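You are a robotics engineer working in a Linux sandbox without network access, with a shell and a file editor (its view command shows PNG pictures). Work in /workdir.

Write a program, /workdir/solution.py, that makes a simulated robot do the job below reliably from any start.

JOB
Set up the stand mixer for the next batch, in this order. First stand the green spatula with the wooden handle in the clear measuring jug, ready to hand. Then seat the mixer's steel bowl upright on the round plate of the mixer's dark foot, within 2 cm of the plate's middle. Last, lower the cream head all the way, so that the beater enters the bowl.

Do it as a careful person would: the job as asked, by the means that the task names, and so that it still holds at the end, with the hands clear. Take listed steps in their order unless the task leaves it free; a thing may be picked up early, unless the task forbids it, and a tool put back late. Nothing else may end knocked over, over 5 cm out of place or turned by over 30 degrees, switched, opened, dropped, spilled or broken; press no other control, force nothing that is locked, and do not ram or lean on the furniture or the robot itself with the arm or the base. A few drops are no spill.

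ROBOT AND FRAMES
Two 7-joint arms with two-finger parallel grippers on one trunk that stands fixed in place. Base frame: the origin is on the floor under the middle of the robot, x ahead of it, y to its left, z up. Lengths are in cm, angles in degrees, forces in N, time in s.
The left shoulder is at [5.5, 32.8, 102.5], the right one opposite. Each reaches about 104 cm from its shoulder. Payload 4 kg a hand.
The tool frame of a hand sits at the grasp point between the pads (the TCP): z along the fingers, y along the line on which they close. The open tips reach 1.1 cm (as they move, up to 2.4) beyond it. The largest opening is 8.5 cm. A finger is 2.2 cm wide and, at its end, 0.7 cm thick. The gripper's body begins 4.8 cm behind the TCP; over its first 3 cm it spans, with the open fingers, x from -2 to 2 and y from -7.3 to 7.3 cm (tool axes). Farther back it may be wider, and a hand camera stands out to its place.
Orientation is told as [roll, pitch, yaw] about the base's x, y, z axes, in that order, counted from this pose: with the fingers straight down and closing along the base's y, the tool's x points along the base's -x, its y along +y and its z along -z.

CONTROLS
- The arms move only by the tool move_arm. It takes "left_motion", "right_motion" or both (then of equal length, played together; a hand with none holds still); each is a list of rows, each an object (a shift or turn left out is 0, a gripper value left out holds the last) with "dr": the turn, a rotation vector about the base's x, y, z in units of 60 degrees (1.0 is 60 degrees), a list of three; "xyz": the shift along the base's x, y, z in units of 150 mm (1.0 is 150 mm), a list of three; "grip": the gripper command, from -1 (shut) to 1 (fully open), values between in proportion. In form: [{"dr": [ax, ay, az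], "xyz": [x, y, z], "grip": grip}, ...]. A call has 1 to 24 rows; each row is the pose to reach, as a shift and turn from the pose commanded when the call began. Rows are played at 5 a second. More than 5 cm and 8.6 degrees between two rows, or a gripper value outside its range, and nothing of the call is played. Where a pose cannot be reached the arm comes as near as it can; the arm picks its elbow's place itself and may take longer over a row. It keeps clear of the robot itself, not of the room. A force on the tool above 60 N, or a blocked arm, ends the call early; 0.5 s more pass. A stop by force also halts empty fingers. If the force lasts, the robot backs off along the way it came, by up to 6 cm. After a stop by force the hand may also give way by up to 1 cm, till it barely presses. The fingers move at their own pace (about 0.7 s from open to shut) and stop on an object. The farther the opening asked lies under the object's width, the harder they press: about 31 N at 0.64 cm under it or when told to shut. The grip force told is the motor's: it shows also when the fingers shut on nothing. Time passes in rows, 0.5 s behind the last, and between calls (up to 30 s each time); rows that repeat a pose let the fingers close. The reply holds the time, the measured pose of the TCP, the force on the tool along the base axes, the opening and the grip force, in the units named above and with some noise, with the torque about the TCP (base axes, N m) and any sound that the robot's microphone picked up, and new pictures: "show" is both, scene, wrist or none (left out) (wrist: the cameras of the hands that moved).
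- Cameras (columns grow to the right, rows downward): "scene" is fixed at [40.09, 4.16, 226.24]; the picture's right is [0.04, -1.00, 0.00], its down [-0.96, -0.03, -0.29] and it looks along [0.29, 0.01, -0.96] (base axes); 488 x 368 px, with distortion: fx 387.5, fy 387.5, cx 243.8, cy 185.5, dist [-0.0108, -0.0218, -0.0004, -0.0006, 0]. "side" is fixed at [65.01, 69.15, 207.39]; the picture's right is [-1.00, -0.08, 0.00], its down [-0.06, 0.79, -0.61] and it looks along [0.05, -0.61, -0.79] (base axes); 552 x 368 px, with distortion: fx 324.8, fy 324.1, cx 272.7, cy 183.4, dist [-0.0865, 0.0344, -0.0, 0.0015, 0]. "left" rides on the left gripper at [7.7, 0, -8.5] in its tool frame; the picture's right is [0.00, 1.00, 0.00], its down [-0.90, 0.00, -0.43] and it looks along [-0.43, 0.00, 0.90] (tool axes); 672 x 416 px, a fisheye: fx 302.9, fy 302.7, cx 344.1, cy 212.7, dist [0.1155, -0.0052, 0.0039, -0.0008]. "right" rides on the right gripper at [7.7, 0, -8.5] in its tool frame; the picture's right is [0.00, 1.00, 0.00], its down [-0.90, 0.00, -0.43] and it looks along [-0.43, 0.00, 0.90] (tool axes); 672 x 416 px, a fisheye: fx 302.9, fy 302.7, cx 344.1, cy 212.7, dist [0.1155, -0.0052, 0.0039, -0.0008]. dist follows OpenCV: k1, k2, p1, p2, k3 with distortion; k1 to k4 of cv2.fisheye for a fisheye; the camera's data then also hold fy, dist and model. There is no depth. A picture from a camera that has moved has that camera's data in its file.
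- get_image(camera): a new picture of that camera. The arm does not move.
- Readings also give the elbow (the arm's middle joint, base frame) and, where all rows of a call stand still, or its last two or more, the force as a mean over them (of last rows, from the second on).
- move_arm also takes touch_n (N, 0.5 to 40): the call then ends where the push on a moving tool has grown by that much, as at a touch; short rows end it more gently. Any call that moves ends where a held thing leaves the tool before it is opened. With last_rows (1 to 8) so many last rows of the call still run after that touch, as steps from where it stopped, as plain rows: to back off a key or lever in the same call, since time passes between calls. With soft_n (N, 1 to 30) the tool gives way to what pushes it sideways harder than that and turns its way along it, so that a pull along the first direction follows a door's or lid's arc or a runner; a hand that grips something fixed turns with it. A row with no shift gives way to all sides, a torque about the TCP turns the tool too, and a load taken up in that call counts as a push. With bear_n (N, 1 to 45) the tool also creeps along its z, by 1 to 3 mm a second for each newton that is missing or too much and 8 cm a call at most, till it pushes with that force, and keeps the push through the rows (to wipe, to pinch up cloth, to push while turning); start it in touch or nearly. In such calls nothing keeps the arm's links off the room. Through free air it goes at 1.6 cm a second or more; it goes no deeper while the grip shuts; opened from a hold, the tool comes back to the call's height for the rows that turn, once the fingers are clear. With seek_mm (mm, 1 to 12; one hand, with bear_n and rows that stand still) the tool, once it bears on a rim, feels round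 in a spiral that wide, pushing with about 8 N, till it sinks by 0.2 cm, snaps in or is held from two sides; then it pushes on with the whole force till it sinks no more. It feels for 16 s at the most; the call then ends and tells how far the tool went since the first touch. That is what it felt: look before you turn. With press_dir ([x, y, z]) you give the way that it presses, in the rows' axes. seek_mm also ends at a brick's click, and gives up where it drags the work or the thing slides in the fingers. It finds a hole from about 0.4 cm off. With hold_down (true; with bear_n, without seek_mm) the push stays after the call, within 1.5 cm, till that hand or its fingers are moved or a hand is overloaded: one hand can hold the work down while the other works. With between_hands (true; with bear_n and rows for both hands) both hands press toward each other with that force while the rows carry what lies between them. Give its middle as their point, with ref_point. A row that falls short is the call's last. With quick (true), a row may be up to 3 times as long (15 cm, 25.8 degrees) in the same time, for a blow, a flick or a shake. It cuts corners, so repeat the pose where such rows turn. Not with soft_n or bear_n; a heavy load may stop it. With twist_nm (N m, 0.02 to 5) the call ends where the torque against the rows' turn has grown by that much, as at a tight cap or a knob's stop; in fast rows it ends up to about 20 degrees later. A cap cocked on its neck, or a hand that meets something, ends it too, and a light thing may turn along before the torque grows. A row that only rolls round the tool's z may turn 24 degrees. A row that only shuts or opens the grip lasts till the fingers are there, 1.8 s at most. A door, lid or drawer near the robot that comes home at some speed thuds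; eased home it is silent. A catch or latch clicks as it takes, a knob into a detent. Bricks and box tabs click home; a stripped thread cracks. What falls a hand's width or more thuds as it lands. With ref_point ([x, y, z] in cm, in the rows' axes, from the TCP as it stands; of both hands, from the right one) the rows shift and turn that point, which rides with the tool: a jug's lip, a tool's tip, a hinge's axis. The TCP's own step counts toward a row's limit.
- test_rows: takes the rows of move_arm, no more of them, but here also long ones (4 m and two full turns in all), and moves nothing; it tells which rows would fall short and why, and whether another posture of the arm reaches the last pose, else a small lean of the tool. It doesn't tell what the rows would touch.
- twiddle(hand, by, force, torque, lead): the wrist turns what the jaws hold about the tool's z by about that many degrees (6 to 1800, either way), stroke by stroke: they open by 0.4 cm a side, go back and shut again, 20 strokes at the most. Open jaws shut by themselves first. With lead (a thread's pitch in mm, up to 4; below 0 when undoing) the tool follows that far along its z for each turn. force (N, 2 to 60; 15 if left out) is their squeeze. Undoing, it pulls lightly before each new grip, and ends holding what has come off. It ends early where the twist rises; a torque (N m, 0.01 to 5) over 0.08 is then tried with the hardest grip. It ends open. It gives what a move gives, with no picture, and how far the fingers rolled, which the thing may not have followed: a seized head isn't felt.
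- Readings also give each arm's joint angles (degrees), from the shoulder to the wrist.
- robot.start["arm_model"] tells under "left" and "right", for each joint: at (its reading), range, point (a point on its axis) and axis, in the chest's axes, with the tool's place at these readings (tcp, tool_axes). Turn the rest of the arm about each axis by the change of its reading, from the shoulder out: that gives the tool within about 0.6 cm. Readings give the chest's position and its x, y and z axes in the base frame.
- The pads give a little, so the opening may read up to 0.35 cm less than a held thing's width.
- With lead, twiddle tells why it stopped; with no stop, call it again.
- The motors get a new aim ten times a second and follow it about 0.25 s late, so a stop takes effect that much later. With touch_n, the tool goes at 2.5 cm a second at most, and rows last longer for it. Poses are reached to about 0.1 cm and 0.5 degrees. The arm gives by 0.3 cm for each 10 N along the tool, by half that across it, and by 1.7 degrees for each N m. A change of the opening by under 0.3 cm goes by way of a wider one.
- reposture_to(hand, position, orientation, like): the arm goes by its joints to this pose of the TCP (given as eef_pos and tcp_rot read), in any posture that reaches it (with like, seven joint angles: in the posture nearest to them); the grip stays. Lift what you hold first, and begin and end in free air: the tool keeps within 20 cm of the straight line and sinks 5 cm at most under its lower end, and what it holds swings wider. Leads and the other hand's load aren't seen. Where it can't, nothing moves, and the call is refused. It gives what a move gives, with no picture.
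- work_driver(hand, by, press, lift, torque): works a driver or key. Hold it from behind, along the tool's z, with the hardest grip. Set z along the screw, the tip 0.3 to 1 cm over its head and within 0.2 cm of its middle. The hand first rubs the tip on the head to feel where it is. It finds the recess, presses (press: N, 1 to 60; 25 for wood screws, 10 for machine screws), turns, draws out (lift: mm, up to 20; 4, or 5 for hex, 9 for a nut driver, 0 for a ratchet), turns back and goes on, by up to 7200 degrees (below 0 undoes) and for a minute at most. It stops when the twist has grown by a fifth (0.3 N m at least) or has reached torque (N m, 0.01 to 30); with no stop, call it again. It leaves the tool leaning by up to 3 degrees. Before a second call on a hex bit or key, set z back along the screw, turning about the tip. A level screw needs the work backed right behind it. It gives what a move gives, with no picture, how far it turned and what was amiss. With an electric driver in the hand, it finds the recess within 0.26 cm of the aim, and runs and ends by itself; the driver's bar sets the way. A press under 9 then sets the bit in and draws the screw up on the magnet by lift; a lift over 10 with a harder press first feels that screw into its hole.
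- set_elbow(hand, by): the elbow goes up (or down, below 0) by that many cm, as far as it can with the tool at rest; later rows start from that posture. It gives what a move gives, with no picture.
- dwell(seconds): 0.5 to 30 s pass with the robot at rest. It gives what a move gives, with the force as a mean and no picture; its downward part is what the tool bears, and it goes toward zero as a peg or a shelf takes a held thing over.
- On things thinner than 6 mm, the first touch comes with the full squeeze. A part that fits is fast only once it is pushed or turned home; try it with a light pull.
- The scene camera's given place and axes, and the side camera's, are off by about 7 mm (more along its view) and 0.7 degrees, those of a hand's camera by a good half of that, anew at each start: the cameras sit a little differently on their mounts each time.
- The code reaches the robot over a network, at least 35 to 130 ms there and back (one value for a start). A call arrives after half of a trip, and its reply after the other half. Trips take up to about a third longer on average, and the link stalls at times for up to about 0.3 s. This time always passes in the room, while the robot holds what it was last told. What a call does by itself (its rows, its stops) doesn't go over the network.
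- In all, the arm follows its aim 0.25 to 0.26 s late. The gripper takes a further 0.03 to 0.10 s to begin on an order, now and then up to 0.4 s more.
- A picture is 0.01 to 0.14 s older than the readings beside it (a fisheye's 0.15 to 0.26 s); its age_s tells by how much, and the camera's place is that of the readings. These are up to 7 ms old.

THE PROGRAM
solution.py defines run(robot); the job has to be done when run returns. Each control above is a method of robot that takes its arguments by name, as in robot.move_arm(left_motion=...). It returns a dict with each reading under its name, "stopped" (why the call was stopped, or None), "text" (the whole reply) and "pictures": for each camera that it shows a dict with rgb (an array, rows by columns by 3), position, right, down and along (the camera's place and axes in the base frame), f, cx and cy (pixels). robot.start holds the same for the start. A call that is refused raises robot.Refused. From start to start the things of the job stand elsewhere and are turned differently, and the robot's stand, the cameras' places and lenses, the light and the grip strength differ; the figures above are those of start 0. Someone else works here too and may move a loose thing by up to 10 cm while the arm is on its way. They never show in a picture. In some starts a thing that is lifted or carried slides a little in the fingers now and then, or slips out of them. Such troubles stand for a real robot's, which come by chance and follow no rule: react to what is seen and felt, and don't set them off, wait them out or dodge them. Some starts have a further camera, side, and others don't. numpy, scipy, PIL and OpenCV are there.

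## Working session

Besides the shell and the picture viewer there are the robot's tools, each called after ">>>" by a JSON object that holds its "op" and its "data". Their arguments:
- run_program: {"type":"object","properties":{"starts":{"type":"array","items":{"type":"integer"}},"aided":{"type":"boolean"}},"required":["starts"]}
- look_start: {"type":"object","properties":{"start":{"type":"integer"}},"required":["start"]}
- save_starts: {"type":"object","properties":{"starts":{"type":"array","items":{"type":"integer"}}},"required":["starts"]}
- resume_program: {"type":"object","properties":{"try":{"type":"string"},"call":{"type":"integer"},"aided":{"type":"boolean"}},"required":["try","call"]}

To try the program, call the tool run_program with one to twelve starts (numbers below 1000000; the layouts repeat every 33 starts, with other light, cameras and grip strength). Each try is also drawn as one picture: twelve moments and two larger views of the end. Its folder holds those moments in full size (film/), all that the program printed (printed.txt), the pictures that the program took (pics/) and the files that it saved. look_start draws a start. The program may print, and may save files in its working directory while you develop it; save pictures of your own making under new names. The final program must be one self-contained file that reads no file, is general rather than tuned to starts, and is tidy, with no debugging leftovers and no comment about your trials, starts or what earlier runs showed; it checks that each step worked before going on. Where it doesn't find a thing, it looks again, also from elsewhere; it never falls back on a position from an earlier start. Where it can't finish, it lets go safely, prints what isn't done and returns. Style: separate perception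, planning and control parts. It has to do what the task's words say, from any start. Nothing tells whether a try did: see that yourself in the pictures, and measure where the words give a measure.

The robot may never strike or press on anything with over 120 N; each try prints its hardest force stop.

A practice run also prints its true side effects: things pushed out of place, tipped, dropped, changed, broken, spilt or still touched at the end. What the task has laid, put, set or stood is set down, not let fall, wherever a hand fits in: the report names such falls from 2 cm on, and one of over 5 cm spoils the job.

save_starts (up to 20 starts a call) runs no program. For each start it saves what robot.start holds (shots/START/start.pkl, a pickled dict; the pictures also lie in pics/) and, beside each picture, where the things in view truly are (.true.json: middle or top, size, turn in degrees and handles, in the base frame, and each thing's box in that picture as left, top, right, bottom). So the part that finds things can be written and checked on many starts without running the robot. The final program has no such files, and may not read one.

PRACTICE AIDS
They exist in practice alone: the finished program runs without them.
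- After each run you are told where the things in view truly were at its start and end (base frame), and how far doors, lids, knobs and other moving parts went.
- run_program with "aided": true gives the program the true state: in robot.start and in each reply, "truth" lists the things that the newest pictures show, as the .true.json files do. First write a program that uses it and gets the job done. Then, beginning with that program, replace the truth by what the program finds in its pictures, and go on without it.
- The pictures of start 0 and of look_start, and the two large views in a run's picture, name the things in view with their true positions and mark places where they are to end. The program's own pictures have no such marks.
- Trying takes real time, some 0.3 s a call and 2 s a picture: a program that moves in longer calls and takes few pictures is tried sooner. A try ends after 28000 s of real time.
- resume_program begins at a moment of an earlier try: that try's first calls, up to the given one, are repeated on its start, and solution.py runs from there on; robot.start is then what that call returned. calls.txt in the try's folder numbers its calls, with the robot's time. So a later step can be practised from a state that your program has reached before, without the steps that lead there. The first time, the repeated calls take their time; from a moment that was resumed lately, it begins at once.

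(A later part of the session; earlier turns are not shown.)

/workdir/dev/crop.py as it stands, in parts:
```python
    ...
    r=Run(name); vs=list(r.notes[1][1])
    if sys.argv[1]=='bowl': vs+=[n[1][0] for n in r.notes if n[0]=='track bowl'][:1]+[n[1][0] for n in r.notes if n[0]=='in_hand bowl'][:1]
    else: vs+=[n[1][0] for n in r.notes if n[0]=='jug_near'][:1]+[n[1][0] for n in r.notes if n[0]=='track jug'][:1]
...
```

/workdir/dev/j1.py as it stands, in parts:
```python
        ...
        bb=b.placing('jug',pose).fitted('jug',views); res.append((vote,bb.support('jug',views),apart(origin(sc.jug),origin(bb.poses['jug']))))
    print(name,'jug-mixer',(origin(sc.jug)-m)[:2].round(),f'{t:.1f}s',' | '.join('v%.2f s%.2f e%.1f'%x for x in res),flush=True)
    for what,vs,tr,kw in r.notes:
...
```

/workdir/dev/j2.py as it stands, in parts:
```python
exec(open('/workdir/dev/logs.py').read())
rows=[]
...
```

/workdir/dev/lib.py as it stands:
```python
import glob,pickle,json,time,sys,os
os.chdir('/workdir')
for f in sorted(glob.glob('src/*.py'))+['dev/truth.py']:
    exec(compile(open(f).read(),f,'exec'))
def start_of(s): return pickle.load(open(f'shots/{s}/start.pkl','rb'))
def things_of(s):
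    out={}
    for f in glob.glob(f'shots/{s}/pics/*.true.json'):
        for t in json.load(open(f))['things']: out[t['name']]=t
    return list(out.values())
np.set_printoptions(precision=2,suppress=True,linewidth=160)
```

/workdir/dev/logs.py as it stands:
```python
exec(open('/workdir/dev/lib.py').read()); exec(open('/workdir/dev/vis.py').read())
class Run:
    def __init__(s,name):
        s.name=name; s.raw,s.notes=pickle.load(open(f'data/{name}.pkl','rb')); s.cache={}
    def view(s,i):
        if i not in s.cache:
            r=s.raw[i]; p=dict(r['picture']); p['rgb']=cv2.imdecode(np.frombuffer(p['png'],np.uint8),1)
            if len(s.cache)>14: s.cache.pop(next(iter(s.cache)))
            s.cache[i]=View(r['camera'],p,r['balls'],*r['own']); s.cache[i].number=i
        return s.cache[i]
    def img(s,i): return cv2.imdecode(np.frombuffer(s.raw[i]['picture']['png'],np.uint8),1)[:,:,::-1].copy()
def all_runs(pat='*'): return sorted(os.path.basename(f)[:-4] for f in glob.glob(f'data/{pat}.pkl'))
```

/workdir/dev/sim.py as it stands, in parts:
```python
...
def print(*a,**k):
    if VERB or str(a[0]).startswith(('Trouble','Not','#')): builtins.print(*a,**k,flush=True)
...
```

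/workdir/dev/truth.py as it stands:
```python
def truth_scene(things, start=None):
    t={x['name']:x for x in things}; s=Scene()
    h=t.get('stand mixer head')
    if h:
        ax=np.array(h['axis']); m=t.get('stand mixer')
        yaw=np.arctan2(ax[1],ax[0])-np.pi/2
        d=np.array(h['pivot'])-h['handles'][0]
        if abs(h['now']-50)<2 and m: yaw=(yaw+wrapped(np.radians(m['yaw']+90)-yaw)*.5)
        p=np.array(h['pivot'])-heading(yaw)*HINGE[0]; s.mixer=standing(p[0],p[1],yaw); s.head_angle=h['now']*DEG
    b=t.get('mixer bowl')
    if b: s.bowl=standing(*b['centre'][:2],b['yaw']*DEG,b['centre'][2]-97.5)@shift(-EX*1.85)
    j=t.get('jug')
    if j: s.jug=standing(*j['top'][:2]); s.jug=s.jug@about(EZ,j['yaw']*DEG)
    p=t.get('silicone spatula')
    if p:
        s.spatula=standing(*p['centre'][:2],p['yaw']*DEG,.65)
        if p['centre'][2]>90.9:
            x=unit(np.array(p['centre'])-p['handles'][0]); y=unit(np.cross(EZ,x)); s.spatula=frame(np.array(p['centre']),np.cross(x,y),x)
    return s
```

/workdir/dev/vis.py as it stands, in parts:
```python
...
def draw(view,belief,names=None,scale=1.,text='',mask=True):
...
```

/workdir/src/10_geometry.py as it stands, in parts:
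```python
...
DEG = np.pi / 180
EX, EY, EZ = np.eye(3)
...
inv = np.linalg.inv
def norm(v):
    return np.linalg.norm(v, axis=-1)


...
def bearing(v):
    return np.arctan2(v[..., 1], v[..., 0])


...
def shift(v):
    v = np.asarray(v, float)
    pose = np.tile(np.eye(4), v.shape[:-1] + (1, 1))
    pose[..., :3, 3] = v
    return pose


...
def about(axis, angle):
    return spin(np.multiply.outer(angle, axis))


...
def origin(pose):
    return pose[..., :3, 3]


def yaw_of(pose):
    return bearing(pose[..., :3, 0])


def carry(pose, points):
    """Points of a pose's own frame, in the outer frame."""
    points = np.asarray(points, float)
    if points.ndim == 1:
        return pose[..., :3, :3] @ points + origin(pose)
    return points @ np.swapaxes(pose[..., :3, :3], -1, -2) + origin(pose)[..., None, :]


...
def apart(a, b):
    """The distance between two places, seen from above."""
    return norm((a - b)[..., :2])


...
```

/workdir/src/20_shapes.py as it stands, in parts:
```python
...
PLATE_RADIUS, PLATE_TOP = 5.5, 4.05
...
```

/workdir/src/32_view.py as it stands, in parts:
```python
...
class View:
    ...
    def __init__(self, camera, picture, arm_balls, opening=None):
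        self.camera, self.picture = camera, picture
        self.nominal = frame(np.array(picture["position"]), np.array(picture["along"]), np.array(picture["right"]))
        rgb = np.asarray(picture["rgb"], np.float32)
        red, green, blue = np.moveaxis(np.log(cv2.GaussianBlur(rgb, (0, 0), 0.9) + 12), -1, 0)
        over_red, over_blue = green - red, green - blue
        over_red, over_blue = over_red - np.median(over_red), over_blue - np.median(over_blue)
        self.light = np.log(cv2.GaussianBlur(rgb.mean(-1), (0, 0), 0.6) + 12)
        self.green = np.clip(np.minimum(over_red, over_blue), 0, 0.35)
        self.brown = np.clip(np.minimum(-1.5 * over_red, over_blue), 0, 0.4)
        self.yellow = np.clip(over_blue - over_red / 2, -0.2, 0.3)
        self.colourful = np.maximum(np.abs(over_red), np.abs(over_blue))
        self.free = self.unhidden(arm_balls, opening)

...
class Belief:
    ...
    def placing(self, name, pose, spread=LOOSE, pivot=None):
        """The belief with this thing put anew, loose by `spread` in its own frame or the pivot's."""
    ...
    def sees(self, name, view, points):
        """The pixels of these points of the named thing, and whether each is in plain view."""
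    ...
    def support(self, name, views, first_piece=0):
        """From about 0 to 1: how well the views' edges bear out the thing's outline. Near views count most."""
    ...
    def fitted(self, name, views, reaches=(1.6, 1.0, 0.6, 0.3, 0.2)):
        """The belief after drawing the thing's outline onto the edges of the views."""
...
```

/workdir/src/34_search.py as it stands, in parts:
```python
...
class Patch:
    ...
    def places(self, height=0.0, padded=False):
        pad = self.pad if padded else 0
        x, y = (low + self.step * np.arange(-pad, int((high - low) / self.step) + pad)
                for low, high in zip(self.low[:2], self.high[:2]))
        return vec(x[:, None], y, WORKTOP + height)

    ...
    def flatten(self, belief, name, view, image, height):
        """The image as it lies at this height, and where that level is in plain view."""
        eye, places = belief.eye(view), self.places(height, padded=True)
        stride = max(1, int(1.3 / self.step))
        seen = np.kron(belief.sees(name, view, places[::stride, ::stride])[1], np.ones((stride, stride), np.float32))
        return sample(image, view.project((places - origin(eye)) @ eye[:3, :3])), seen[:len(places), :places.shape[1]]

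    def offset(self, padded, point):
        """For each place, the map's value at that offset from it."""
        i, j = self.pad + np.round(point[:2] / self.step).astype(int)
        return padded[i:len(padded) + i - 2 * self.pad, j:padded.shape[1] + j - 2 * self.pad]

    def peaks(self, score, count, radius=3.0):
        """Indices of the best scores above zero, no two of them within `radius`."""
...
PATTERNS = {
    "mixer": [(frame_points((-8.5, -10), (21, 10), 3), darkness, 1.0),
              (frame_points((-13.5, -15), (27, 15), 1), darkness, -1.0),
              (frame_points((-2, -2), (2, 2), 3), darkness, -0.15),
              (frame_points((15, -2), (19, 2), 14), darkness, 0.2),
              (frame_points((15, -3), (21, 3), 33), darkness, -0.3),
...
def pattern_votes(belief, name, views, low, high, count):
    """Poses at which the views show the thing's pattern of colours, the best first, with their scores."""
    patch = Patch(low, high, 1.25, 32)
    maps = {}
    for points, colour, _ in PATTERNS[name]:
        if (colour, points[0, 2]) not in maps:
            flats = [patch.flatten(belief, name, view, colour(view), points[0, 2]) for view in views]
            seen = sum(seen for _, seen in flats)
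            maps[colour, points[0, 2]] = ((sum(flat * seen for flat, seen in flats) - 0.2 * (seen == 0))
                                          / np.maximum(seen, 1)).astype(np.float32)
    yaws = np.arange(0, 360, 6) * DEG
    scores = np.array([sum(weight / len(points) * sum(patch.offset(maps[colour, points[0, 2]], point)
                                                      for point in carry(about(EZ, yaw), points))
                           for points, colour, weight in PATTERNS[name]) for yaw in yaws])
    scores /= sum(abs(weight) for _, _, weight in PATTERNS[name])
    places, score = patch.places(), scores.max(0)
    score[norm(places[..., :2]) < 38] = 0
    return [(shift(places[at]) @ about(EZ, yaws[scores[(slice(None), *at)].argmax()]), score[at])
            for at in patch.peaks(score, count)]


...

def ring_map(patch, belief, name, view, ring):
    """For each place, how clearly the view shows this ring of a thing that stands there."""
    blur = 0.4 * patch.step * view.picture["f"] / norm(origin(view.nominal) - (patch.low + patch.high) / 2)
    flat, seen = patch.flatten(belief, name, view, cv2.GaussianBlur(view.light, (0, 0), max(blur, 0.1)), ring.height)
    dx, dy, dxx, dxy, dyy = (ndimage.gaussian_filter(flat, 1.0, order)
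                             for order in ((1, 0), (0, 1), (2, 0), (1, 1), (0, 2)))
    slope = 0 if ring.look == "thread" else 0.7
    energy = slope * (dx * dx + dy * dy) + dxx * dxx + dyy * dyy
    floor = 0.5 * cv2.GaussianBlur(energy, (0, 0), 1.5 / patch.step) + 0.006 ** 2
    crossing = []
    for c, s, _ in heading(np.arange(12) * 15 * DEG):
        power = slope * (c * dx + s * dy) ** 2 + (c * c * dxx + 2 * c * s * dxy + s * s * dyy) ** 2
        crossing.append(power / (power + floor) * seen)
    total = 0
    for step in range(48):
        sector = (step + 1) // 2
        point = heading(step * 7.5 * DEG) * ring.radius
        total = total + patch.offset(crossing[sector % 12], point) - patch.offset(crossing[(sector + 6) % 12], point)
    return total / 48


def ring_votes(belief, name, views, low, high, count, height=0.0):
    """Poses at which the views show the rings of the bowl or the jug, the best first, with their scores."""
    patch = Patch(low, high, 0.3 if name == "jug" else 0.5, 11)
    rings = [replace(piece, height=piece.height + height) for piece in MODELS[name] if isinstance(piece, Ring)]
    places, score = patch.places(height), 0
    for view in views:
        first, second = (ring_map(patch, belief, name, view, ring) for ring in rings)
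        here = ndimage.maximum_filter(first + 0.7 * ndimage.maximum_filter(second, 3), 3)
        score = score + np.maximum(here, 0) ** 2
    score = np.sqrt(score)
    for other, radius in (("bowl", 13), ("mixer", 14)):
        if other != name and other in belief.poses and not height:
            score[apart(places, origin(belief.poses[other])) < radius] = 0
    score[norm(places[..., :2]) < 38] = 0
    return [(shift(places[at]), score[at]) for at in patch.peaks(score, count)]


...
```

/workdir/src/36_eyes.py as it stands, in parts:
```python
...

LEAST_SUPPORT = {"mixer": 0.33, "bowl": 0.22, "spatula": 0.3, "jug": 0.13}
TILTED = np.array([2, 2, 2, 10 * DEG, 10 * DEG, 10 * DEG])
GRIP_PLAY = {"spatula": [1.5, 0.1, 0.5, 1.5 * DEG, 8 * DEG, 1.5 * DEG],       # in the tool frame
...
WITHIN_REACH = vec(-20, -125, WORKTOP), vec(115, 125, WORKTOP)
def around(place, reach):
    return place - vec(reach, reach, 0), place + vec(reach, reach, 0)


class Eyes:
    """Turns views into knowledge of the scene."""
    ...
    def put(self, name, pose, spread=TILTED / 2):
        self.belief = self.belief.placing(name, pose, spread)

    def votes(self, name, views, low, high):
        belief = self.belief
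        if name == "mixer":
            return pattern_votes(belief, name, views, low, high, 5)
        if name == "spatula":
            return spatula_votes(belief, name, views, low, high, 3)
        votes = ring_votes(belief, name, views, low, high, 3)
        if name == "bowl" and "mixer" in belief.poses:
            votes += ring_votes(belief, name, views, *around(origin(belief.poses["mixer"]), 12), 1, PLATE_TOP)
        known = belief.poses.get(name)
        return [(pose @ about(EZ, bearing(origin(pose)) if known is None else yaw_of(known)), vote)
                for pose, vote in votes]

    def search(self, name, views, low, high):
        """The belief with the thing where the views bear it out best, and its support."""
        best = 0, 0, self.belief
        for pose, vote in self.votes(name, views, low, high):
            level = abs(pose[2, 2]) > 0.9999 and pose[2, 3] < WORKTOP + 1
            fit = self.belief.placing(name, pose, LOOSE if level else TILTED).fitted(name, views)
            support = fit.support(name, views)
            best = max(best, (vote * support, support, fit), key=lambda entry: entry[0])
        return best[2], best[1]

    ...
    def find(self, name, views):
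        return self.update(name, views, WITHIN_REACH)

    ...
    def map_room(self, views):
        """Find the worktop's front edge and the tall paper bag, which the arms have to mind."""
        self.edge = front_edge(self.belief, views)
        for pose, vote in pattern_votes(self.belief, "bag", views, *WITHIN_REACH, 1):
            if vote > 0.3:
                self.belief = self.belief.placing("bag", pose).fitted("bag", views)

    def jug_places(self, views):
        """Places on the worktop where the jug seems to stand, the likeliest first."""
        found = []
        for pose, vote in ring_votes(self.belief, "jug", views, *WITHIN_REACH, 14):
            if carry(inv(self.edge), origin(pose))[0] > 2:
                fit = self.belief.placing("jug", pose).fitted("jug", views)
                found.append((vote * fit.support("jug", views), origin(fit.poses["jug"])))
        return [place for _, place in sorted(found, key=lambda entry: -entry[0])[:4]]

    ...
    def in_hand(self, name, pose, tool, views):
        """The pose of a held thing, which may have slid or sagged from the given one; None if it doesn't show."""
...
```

View /workdir/dev/t.png

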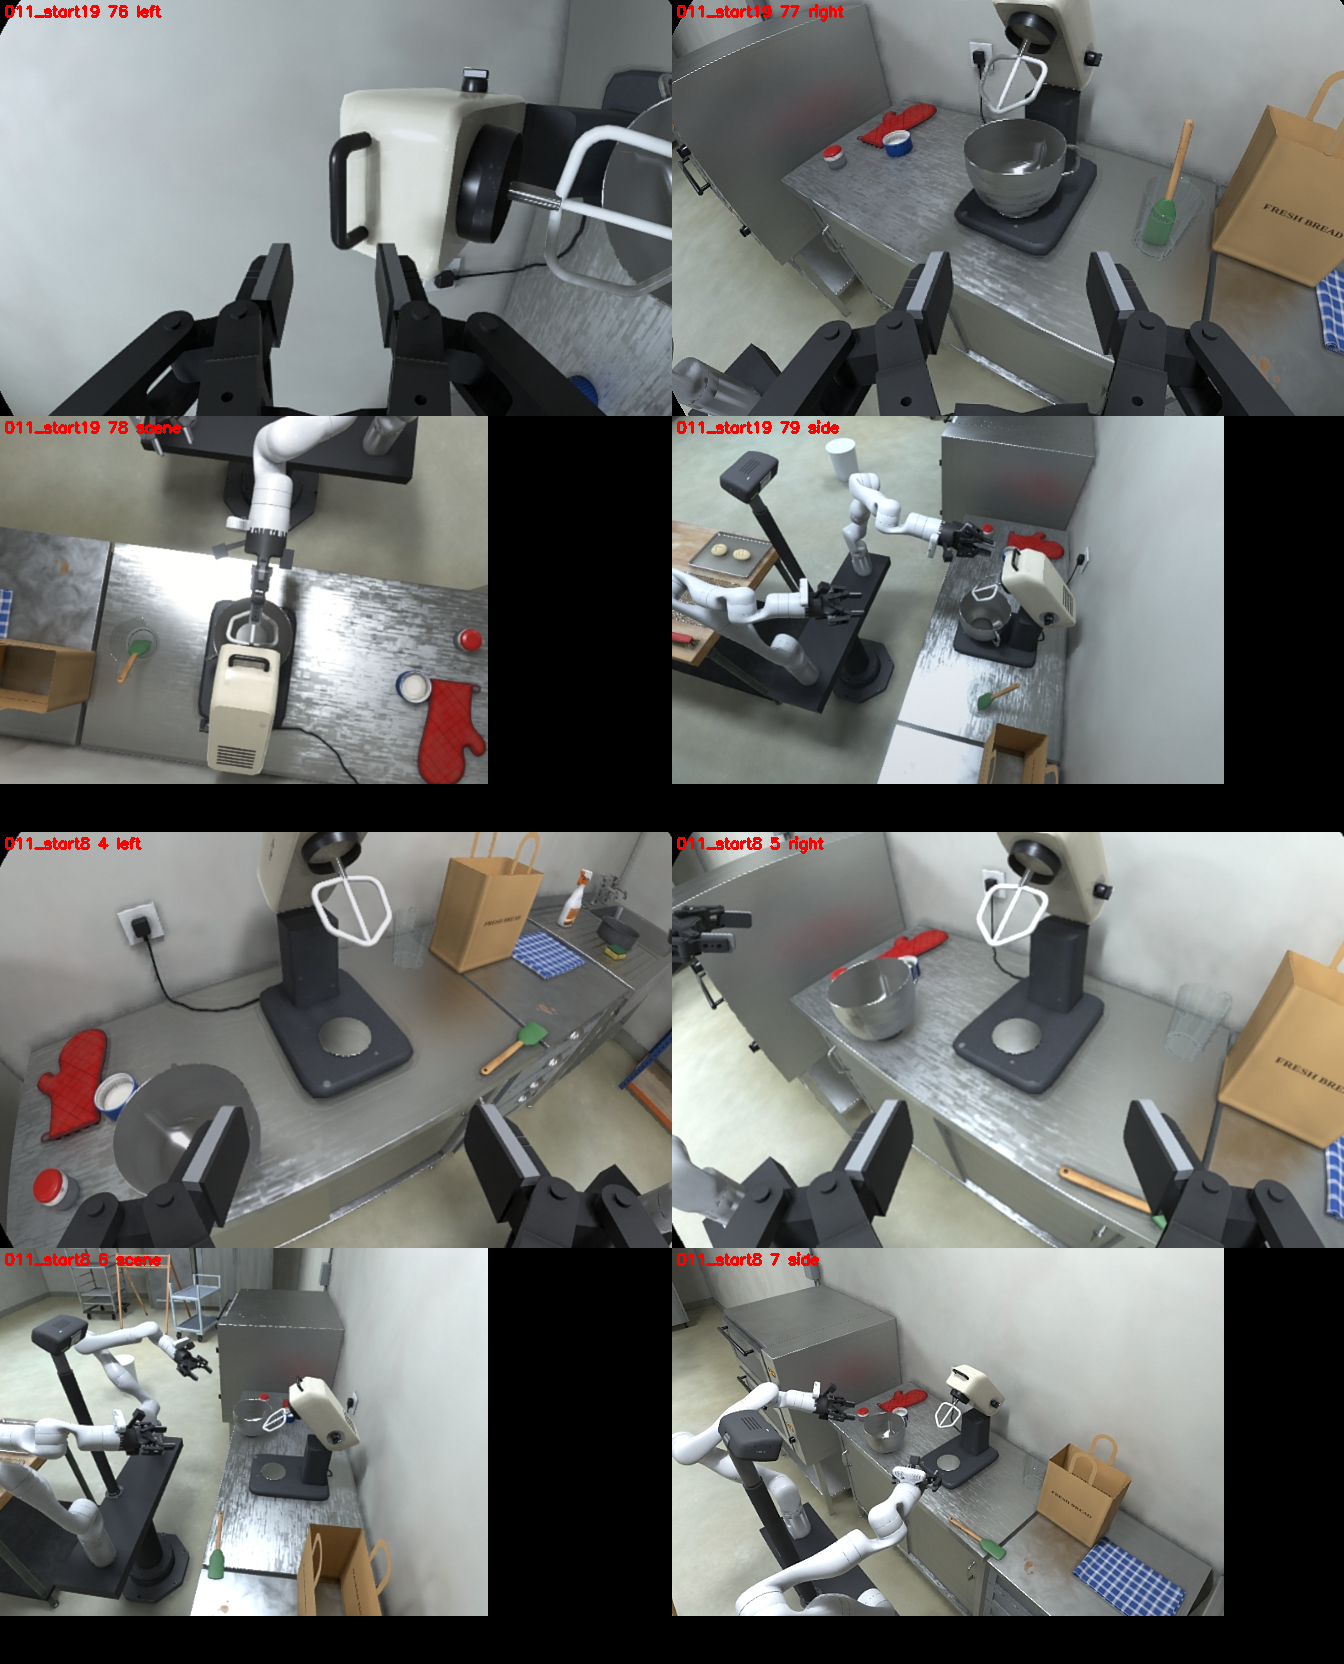

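```bash
cd /workdir; cat > dev/bag.py <<'E'
exec(open('/workdir/dev/logs.py').read())
for name in all_runs(sys.argv[1]):
    r=Run(name); vs=r.notes[1][1]; views=[r.view(i) for i in vs if r.raw[i]['camera']!='side']; e=Eyes()
    for n in('mixer','bowl'): e.find(n,views)
    c=pattern_votes(e.belief,'bag',views,*WITHIN_REACH,2); e.map_room(views); b=e.belief.poses.get('bag')
    print(name,[(origin(p)[:2],round(yaw_of(p)/DEG),round(float(v),2)) for p,v in c],'fit',b is not None and (origin(b),round(yaw_of(b)/DEG),round(e.belief.support('bag',views),2)),'edge',origin(e.edge)[:2],round(yaw_of(e.edge)/DEG),flush=True)
E
export OMP_NUM_THREADS=1; (python3 dev/bag.py '011*' > /tmp/a.txt &  python3 dev/bag.py '0[01][089]*' > /tmp/b.txt; wait); cat /tmp/a.txt /tmp/b.txt | sed 's/array//g'
```

```text
011_start10 [(([  23.75, -102.5 ]), 138, 0.74), (([  20.  , -108.75]), 138, 0.71)] fit (([  23.22, -103.01,   90.09]), 135, np.float64(0.54)) edge [ 35.01 -33.71] -44
011_start14 [(([ 95.  , -51.25]), 0, 0.74), (([ 98.75, -52.5 ]), 162, 0.68)] fit (([ 94.79, -51.05,  90.07]), 0, np.float64(0.57)) edge [53.99  0.84] 1
011_start15 [(([ 91.25, -58.75]), 162, 0.71), (([ 91.25, -65.  ]), 30, 0.7)] fit (([ 89.24, -56.29,  90.03]), 179, np.float64(0.53)) edge [49.19 -1.03] -1
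011_start16 [(([ 91.25, -62.5 ]), 0, 0.69), (([ 93.75, -67.5 ]), 0, 0.68)] fit (([ 89.32, -61.32,  90.03]), -2, np.float64(0.53)) edge [48.6  -0.62] -1
011_start17 [(([ 92.5 , -56.25]), 0, 0.7), (([ 95., -65.]), 42, 0.69)] fit (([ 94.26, -56.54,  90.05]), -1, np.float64(0.57)) edge [54.   -0.49] -1
011_start18 [(([ 93.75, -55.  ]), 0, 0.73), (([ 96.25, -58.75]), 162, 0.72)] fit (([ 94.36, -56.31,  90.04]), 0, np.float64(0.56)) edge [54.    0.13] 0
011_start19 [(([ 93.75, -55.  ]), 0, 0.68), (([ 96.25, -65.  ]), 30, 0.68)] fit (([ 94.47, -56.24,  90.04]), -1, np.float64(0.56)) edge [54.    0.19] 0
011_start20 [(([ 87.5, -60. ]), 0, 0.7), (([ 90., -70.]), 24, 0.69)] fit (([ 89.19, -61.25,  90.02]), -1, np.float64(0.55)) edge [49.8   0.18] 0
011_start21 [(([ 93.75, -55.  ]), 180, 0.75), (([ 95.  , -58.75]), 0, 0.73)] fit (([ 94.56, -56.14,  90.05]), 180, np.float64(0.56)) edge [54.    0.13] 0
011_start22 [(([ 86.25, -67.5 ]), 30, 0.7), (([ 87.5, -62.5]), 0, 0.69)] fit (([ 90.99, -73.85,  89.94]), 43, np.float64(0.13)) edge [44.4  -0.51] -1
011_start8 [(([ 91.25, -61.25]), 30, 0.72), (([ 88.75, -50.  ]), 0, 0.72)] fit (([ 92.36, -63.69,  89.96]), 39, np.float64(0.08)) edge [48.59  0.91] 1
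011_start9 [(([ 93.75, -58.75]), 0, 0.7), (([ 96.25, -67.5 ]), -138, 0.67)] fit (([ 94.39, -56.54,  90.07]), -1, np.float64(0.5)) edge [54.6  -0.15] 0
008_start0 [(([ 95. , -52.5]), -6, 0.71), (([ 98.75, -52.5 ]), 162, 0.64)] fit (([ 94.71, -51.51,  90.05]), 0, np.float64(0.54)) edge [54.6   0.63] 1
009_start1 [(([ 91.25, -58.75]), 162, 0.73), (([ 91.25, -66.25]), 30, 0.72)] fit (([ 89.22, -56.52,  90.05]), 179, np.float64(0.55)) edge [48.58 -1.29] -2
009_start2 [(([ 93.75, -56.25]), 174, 0.72), (([ 95., -65.]), 18, 0.69)] fit (([ 94.33, -56.66,  90.04]), 179, np.float64(0.57)) edge [54.   -0.08] 0
009_start3 [(([ 91.25, -67.5 ]), 30, 0.7), (([ 88.75, -56.25]), -6, 0.68)] fit (([ 92.16, -69.64,  89.9 ]), 36, np.float64(0.1)) edge [49.2   0.21] 0
009_start4 [(([ 85.  , -56.25]), 174, 0.69), (([ 88.75, -63.75]), 0, 0.69)] fit (([ 84.34, -56.2 ,  90.02]), 179, np.float64(0.53)) edge [43.2   0.61] 1
009_start5 [(([ 93.75, -56.25]), 0, 0.76), (([ 97.5, -57.5]), 162, 0.69)] fit (([ 94.69, -56.45,  90.06]), -1, np.float64(0.57)) edge [54.6   0.07] 0
009_start6 [(([ 95.  , -56.25]), 138, 0.72), (([ 97.5, -60. ]), 138, 0.72)] fit (([ 94.66, -56.47,  89.9 ]), 123, np.float64(0.26)) edge [54.    0.22] 0
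010_start10 [(([  23.75, -102.5 ]), 138, 0.74), (([  20.  , -108.75]), 138, 0.71)] fit (([  23.24, -103.  ,   90.09]), 135, np.float64(0.53)) edge [ 35.02 -33.7 ] -44
010_start11 [(([ 93.75, -57.5 ]), 0, 0.69), (([ 95. , -62.5]), 24, 0.68)] fit (([ 94.65, -56.24,  90.02]), 0, np.float64(0.53)) edge [54.    0.21] 0
010_start12 [(([ 96.25, -58.75]), 162, 0.72), (([ 92.5 , -56.25]), 180, 0.7)] fit (([ 93.91, -56.97,  90.08]), 179, np.float64(0.57)) edge [53.99  1.19] 1
010_start13 [(([ 95. , -52.5]), 162, 0.71), (([ 93.75, -58.75]), 42, 0.7)] fit (([ 94.06, -51.59,  90.01]), 179, np.float64(0.56)) edge [54.    0.65] 1
010_start14 [(([ 95.  , -51.25]), 0, 0.74), (([ 98.75, -52.5 ]), 162, 0.68)] fit (([ 94.81, -51.05,  90.07]), 0, np.float64(0.58)) edge [53.99  0.83] 1
010_start7 [(([ 85. , -47.5]), 162, 0.73), (([ 88.75, -48.75]), 0, 0.71)] fit (([ 83.89, -46.33,  90.12]), 180, np.float64(0.58)) edge [43.8   0.12] 0
010_start8 [(([ 88.75, -50.  ]), 0, 0.72), (([ 91.25, -61.25]), 30, 0.72)] fit (([ 89.42, -51.34,  90.02]), 0, np.float64(0.57)) edge [48.59  0.9 ] 1
010_start9 [(([ 93.75, -57.5 ]), 0, 0.7), (([ 97.5 , -63.75]), 18, 0.67)] fit (([ 94.37, -56.47,  90.06]), -1, np.float64(0.51)) edge [54.58  1.36] 1
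```

```bash
cd /workdir; python3 - <<'E'
p='src/34_search.py'; s=open(p).read()
old=s[s.index("    score = np.sqrt(score)\n"):s.index("TURNS = ")]
new='''    score = np.sqrt(score) * (norm(places[..., :2]) > 38)
    if name == "jug":
        # The worktop shows through a clear jug, so nothing gaudy can be where it stands.
        gaudy, seen = np.sum([np.multiply(*flat) and flat for flat in ()], 0)
    return [(shift(places[at]), score[at]) for at in patch.peaks(score, count)]


'''
new='''    score = np.sqrt(score) * (norm(places[..., :2]) > 38)
    if name == "jug":
        # The worktop shows through the clear jug, so nothing gaudy can be where it stands.
        gaudy = patch.blend(belief, name, views, lambda view: view.gaudy, 1.5, 0)
        score *= np.clip(1.2 - 3 * patch.offset(ndimage.uniform_filter(gaudy, int(10 / patch.step)), EX * 0), 0.2, 1)
    for other, middle, radius in TAKEN * (not height):
        if other != name and other in belief.poses:
            score[apart(places, carry(belief.poses[other], middle)) < radius] = 0
    return [(shift(places[at]), score[at]) for at in patch.peaks(score, count)]


'''
s=s.replace(old,new)
s=s.replace('''def ring_map(patch''','''TAKEN = [("bowl", EX * 0, 13), ("mixer", EX * 0, 14), ("mixer", EX * 14, 14), ("bag", -EY * 7, 10), ("bag", EY * 7, 10)]


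def ring_map(patch''')
s=s.replace('''    def offset(self, padded''','''    def blend(self, belief, name, views, colour, height, unseen):
        """The mean of the views' colour maps at this height, with a value for what none of them sees."""
        flats = [self.flatten(belief, name, view, colour(view), height) for view in views]
        count = sum(seen for _, seen in flats)
        return np.where(count, sum(flat * seen for flat, seen in flats) / np.maximum(count, 1), unseen)

    def offset(self, padded''')
old=s[s.index("    maps = {}\n"):s.index("    yaws = np.arange(0, 360, 6)")]
new='''    maps = {level: patch.blend(belief, name, views, *level, -0.2)
            for level in {(colour, points[0, 2]) for points, colour, _ in PATTERNS[name]}}
'''
s=s.replace(old,new)
open(p,'w').write(s)
p='src/32_view.py'; s=open(p).read()
s=s.replace("self.colourful = np.maximum(np.abs(over_red), np.abs(over_blue))","self.gaudy = (np.maximum(np.abs(over_red), np.abs(over_blue)) > 0.35).astype(np.float32)")
open(p,'w').write(s)

p='src/36_eyes.py'; s=open(p).read()
s=s.replace('''LEAST_SUPPORT = {"mixer": 0.33, "bowl": 0.22, "spatula": 0.3, "jug": 0.13}
''','''SEARCHES = {"mixer": (pattern_votes, 5), "bag": (pattern_votes, 10), "spatula": (spatula_votes, 3),
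            "bowl": (ring_votes, 3), "jug": (ring_votes, 3)}       # who names candidates, and how many
LEAST_VOTE = {"mixer": 0.1, "bag": 0.3, "spatula": 0.4, "bowl": 0.3, "jug": 0.42}
LEAST_SUPPORT = {"mixer": 0.3, "bag": 0.2, "spatula": 0.22, "bowl": 0.22, "jug": 0.13}
''')
old=s[s.index("    def votes(self"):s.index("    def search(self")]
new='''    def votes(self, name, views, low, high):
        belief, (voter, count) = self.belief, SEARCHES[name]
        votes = voter(belief, name, views, low, high, count)
        if name == "bowl":
            if "mixer" in belief.poses:
                votes += voter(belief, name, views, *around(origin(belief.poses["mixer"]), 12), 1, PLATE_TOP)
            known = belief.poses.get(name)
            votes = [(pose @ about(EZ, bearing(origin(pose)) if known is None else yaw_of(known)), vote)
                     for pose, vote in votes]
        return [(pose, vote) for pose, vote in votes if vote > LEAST_VOTE[name]]

'''
s=s.replace(old,new)
old=s[s.index("        for pose, vote in pattern_votes(self.belief, \"bag\""):s.index("    def jug_places")]
s=s.replace(old,'        self.find("bag", views)\n\n')
open(p,'w').write(s)
E
cat > dev/j3.py <<'E'
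exec(open('/workdir/dev/logs.py').read())
for name in all_runs(sys.argv[1]):
    r=Run(name); vs=r.notes[1][1]; views=[r.view(i) for i in vs if r.raw[i]['camera']!='side']; e=Eyes(); sc=truth_scene(list(r.raw[vs[-1]]['truth'].values()))
    mv=max(v for p,v in e.votes('mixer',views,*WITHIN_REACH))
    for n in('mixer','bowl','spatula'): e.find(n,views)
    t=time.time(); e.map_room(views); t=time.time()-t; b=e.belief.poses.get('bag'); res=[]
    for pose,vote in ring_votes(e.belief,'jug',views,*WITHIN_REACH,14):
        if carry(inv(e.edge),origin(pose))[0]>2:
            f=e.belief.placing('jug',pose).fitted('jug',views); res.append((vote,f.support('jug',views),apart(origin(sc.jug),origin(f.poses['jug']))))
    res.sort(key=lambda x:-x[0]*x[1])
    print(name,'mixer vote %.2f'%mv,'bag',b is not None and (origin(b)[:2].round(),round(yaw_of(b)/DEG),float(round(e.belief.support('bag',views),2))),'%.1fs'%t,' | '.join('v%.2f s%.2f e%.1f'%x for x in res[:3]),flush=True)
E
export OMP_NUM_THREADS=1; (python3 dev/j3.py '011*' > /tmp/a.txt &  python3 dev/j3.py '0[01][089]*' > /tmp/b.txt; wait); cat /tmp/a.txt /tmp/b.txt | sed 's/array//g'
python3 - <<'E'
exec(open('/workdir/dev/logs.py').read())
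r=Run('011_start18'); ims=[]
n=[n for n in r.notes if n[0]=='in_hand bowl']; print([x[1] for x in n[:4]])
for x in n[:2]:
    kw=x[3]; v=r.view([i for i in x[1] if r.raw[i]['camera']=='left'][0]); e=Eyes(); e.put('bowl',kw['pose']); ims.append(draw(v,e.belief,['bowl'],1.,'guess')); e.in_hand('bowl',kw['pose'],kw['tool'],[v]); ims.append(draw(v,e.belief,['bowl'],1.,'fit %.2f'%e.last)); print(x[2]['mixer bowl'])
cv2.imwrite('dev/t.png',np.vstack([np.hstack(ims[:2]),np.hstack(ims[2:])]))
E
```

```text
011_start10 mixer vote 0.66 bag (([  23., -103.]), 135, 0.53) 1.4s v0.94 s0.25 e0.4 | v0.51 s0.20 e48.7 | v0.45 s0.10 e54.2
011_start14 mixer vote 0.68 bag (([ 95., -51.]), 0, 0.56) 1.3s v0.89 s0.32 e0.8 | v0.48 s0.17 e15.3 | v0.52 s0.10 e26.6
011_start15 mixer vote 0.67 bag (([ 89., -56.]), 179, 0.53) 0.8s v0.85 s0.26 e0.3 | v0.43 s0.14 e77.2 | v0.53 s0.10 e17.7
011_start16 mixer vote 0.59 bag (([ 89., -61.]), -2, 0.53) 0.8s v0.99 s0.24 e0.4 | v0.51 s0.11 e15.8 | v0.43 s0.11 e50.9
011_start17 mixer vote 0.63 bag (([ 94., -57.]), 179, 0.57) 0.9s v1.11 s0.29 e0.3 | v0.59 s0.12 e78.0 | v0.49 s0.11 e36.2
011_start18 mixer vote 0.56 bag (([ 94., -56.]), 180, 0.56) 1.3s v0.95 s0.26 e0.3 | v0.51 s0.13 e41.5 | v0.52 s0.12 e24.5
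011_start19 mixer vote 0.56 bag (([ 94., -56.]), -1, 0.56) 1.1s v1.25 s0.25 e0.5 | v0.57 s0.11 e16.7 | v0.46 s0.11 e54.6
011_start20 mixer vote 0.67 bag (([ 89., -61.]), -1, 0.54) 1.2s v0.81 s0.26 e0.3 | v0.46 s0.19 e23.0 | v0.40 s0.14 e32.8
011_start21 mixer vote 0.57 bag (([ 95., -56.]), 0, 0.56) 1.4s v0.48 s0.22 e0.4 | v0.47 s0.17 e69.7 | v0.46 s0.12 e50.9
011_start22 mixer vote 0.61 bag (([ 85., -56.]), -1, 0.49) 1.2s v1.05 s0.30 e0.4 | v0.54 s0.10 e14.2 | v0.43 s0.12 e70.9
011_start8 mixer vote 0.74 bag (([ 90., -51.]), 0, 0.56) 1.4s v0.60 s0.16 e0.5 | v0.66 s0.09 e83.7 | v0.47 s0.08 e54.1
011_start9 mixer vote 0.53 bag (([ 95., -57.]), -1, 0.49) 0.9s v0.81 s0.28 e0.2 | v0.60 s0.09 e83.5 | v0.49 s0.10 e14.9
008_start0 mixer vote 0.69 bag (([ 95., -52.]), 0, 0.53) 1.5s v0.82 s0.24 e0.6 | v0.45 s0.12 e48.7 | v0.48 s0.10 e35.7
009_start1 mixer vote 0.61 bag (([ 89., -56.]), 179, 0.55) 1.2s v1.09 s0.26 e0.3 | v0.49 s0.10 e26.5 | v0.40 s0.07 e71.0
009_start2 mixer vote 0.57 bag (([ 95., -57.]), 179, 0.56) 0.9s v1.10 s0.29 e0.1 | v0.47 s0.12 e24.1 | v0.51 s0.10 e42.2
009_start3 mixer vote 0.67 bag (([ 89., -57.]), 179, 0.54) 1.2s v0.74 s0.24 e0.2 | v0.75 s0.09 e79.1 | v0.40 s0.12 e72.5
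009_start4 mixer vote 0.52 bag (([ 84., -56.]), 179, 0.53) 0.8s v0.74 s0.24 e0.4 | v0.52 s0.09 e34.1 | v0.49 s0.09 e15.2
009_start5 mixer vote 0.53 bag (([ 95., -56.]), -1, 0.57) 1.3s v1.04 s0.27 e0.5 | v0.52 s0.13 e26.3 | v0.51 s0.12 e42.3
009_start6 mixer vote 0.61 bag (([ 95., -56.]), 179, 0.58) 1.3s v0.90 s0.27 e0.5 | v0.51 s0.15 e41.8 | v0.46 s0.12 e36.1
010_start10 mixer vote 0.66 bag (([  23., -103.]), 135, 0.53) 1.2s v0.91 s0.24 e0.4 | v0.52 s0.19 e48.7 | v0.61 s0.08 e61.2
010_start11 mixer vote 0.64 bag (([ 95., -56.]), 0, 0.52) 1.3s v0.89 s0.18 e0.4 | v0.63 s0.09 e80.8 | v0.50 s0.10 e16.1
010_start12 mixer vote 0.65 bag (([ 94., -57.]), 179, 0.57) 1.3s v0.82 s0.23 e0.4 | v0.65 s0.14 e83.1 | v0.53 s0.15 e71.3
010_start13 mixer vote 0.63 bag (([ 94., -52.]), -1, 0.56) 1.2s v1.10 s0.24 e0.1 | v0.50 s0.13 e19.4 | v0.44 s0.09 e49.7
010_start14 mixer vote 0.68 bag (([ 95., -51.]), 0, 0.56) 1.3s v0.93 s0.33 e0.8 | v0.49 s0.16 e15.5 | v0.48 s0.12 e39.4
010_start7 mixer vote 0.61 bag (([ 84., -46.]), 180, 0.58) 1.3s v1.14 s0.31 e0.4 | v0.43 s0.17 e33.6 | v0.54 s0.10 e88.3
010_start8 mixer vote 0.74 bag (([ 90., -51.]), 0, 0.56) 1.3s v0.61 s0.15 e1.1 | v0.65 s0.11 e83.9 | v0.41 s0.09 e103.8
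010_start9 mixer vote 0.56 bag (([ 95., -57.]), -1, 0.5) 1.2s v0.84 s0.29 e0.1 | v0.40 s0.11 e107.5 | v0.46 s0.09 e63.8
[[35], [36, 37, 38, 39], [40, 41, 42, 43], [54, 55, 56, 57]]
{'name': 'mixer bowl', 'centre': [75.8, 24.9, 98.0], 'size': [23.7, 20.0, 15.0], 'yaw': 4.0, 'tilt': 10, 'foot_top_z': [88.6, 107.5], 'handles': [[87.0, 26.0, 100.2]]}
{'name': 'mixer bowl', 'centre': [77.0, 2.6, 104.5], 'size': [23.7, 20.0, 15.0], 'yaw': -57.0, 'tilt': 11, 'foot_top_z': [94.8, 114.1], 'handles': [[83.6, -6.5, 106.6]]}
```

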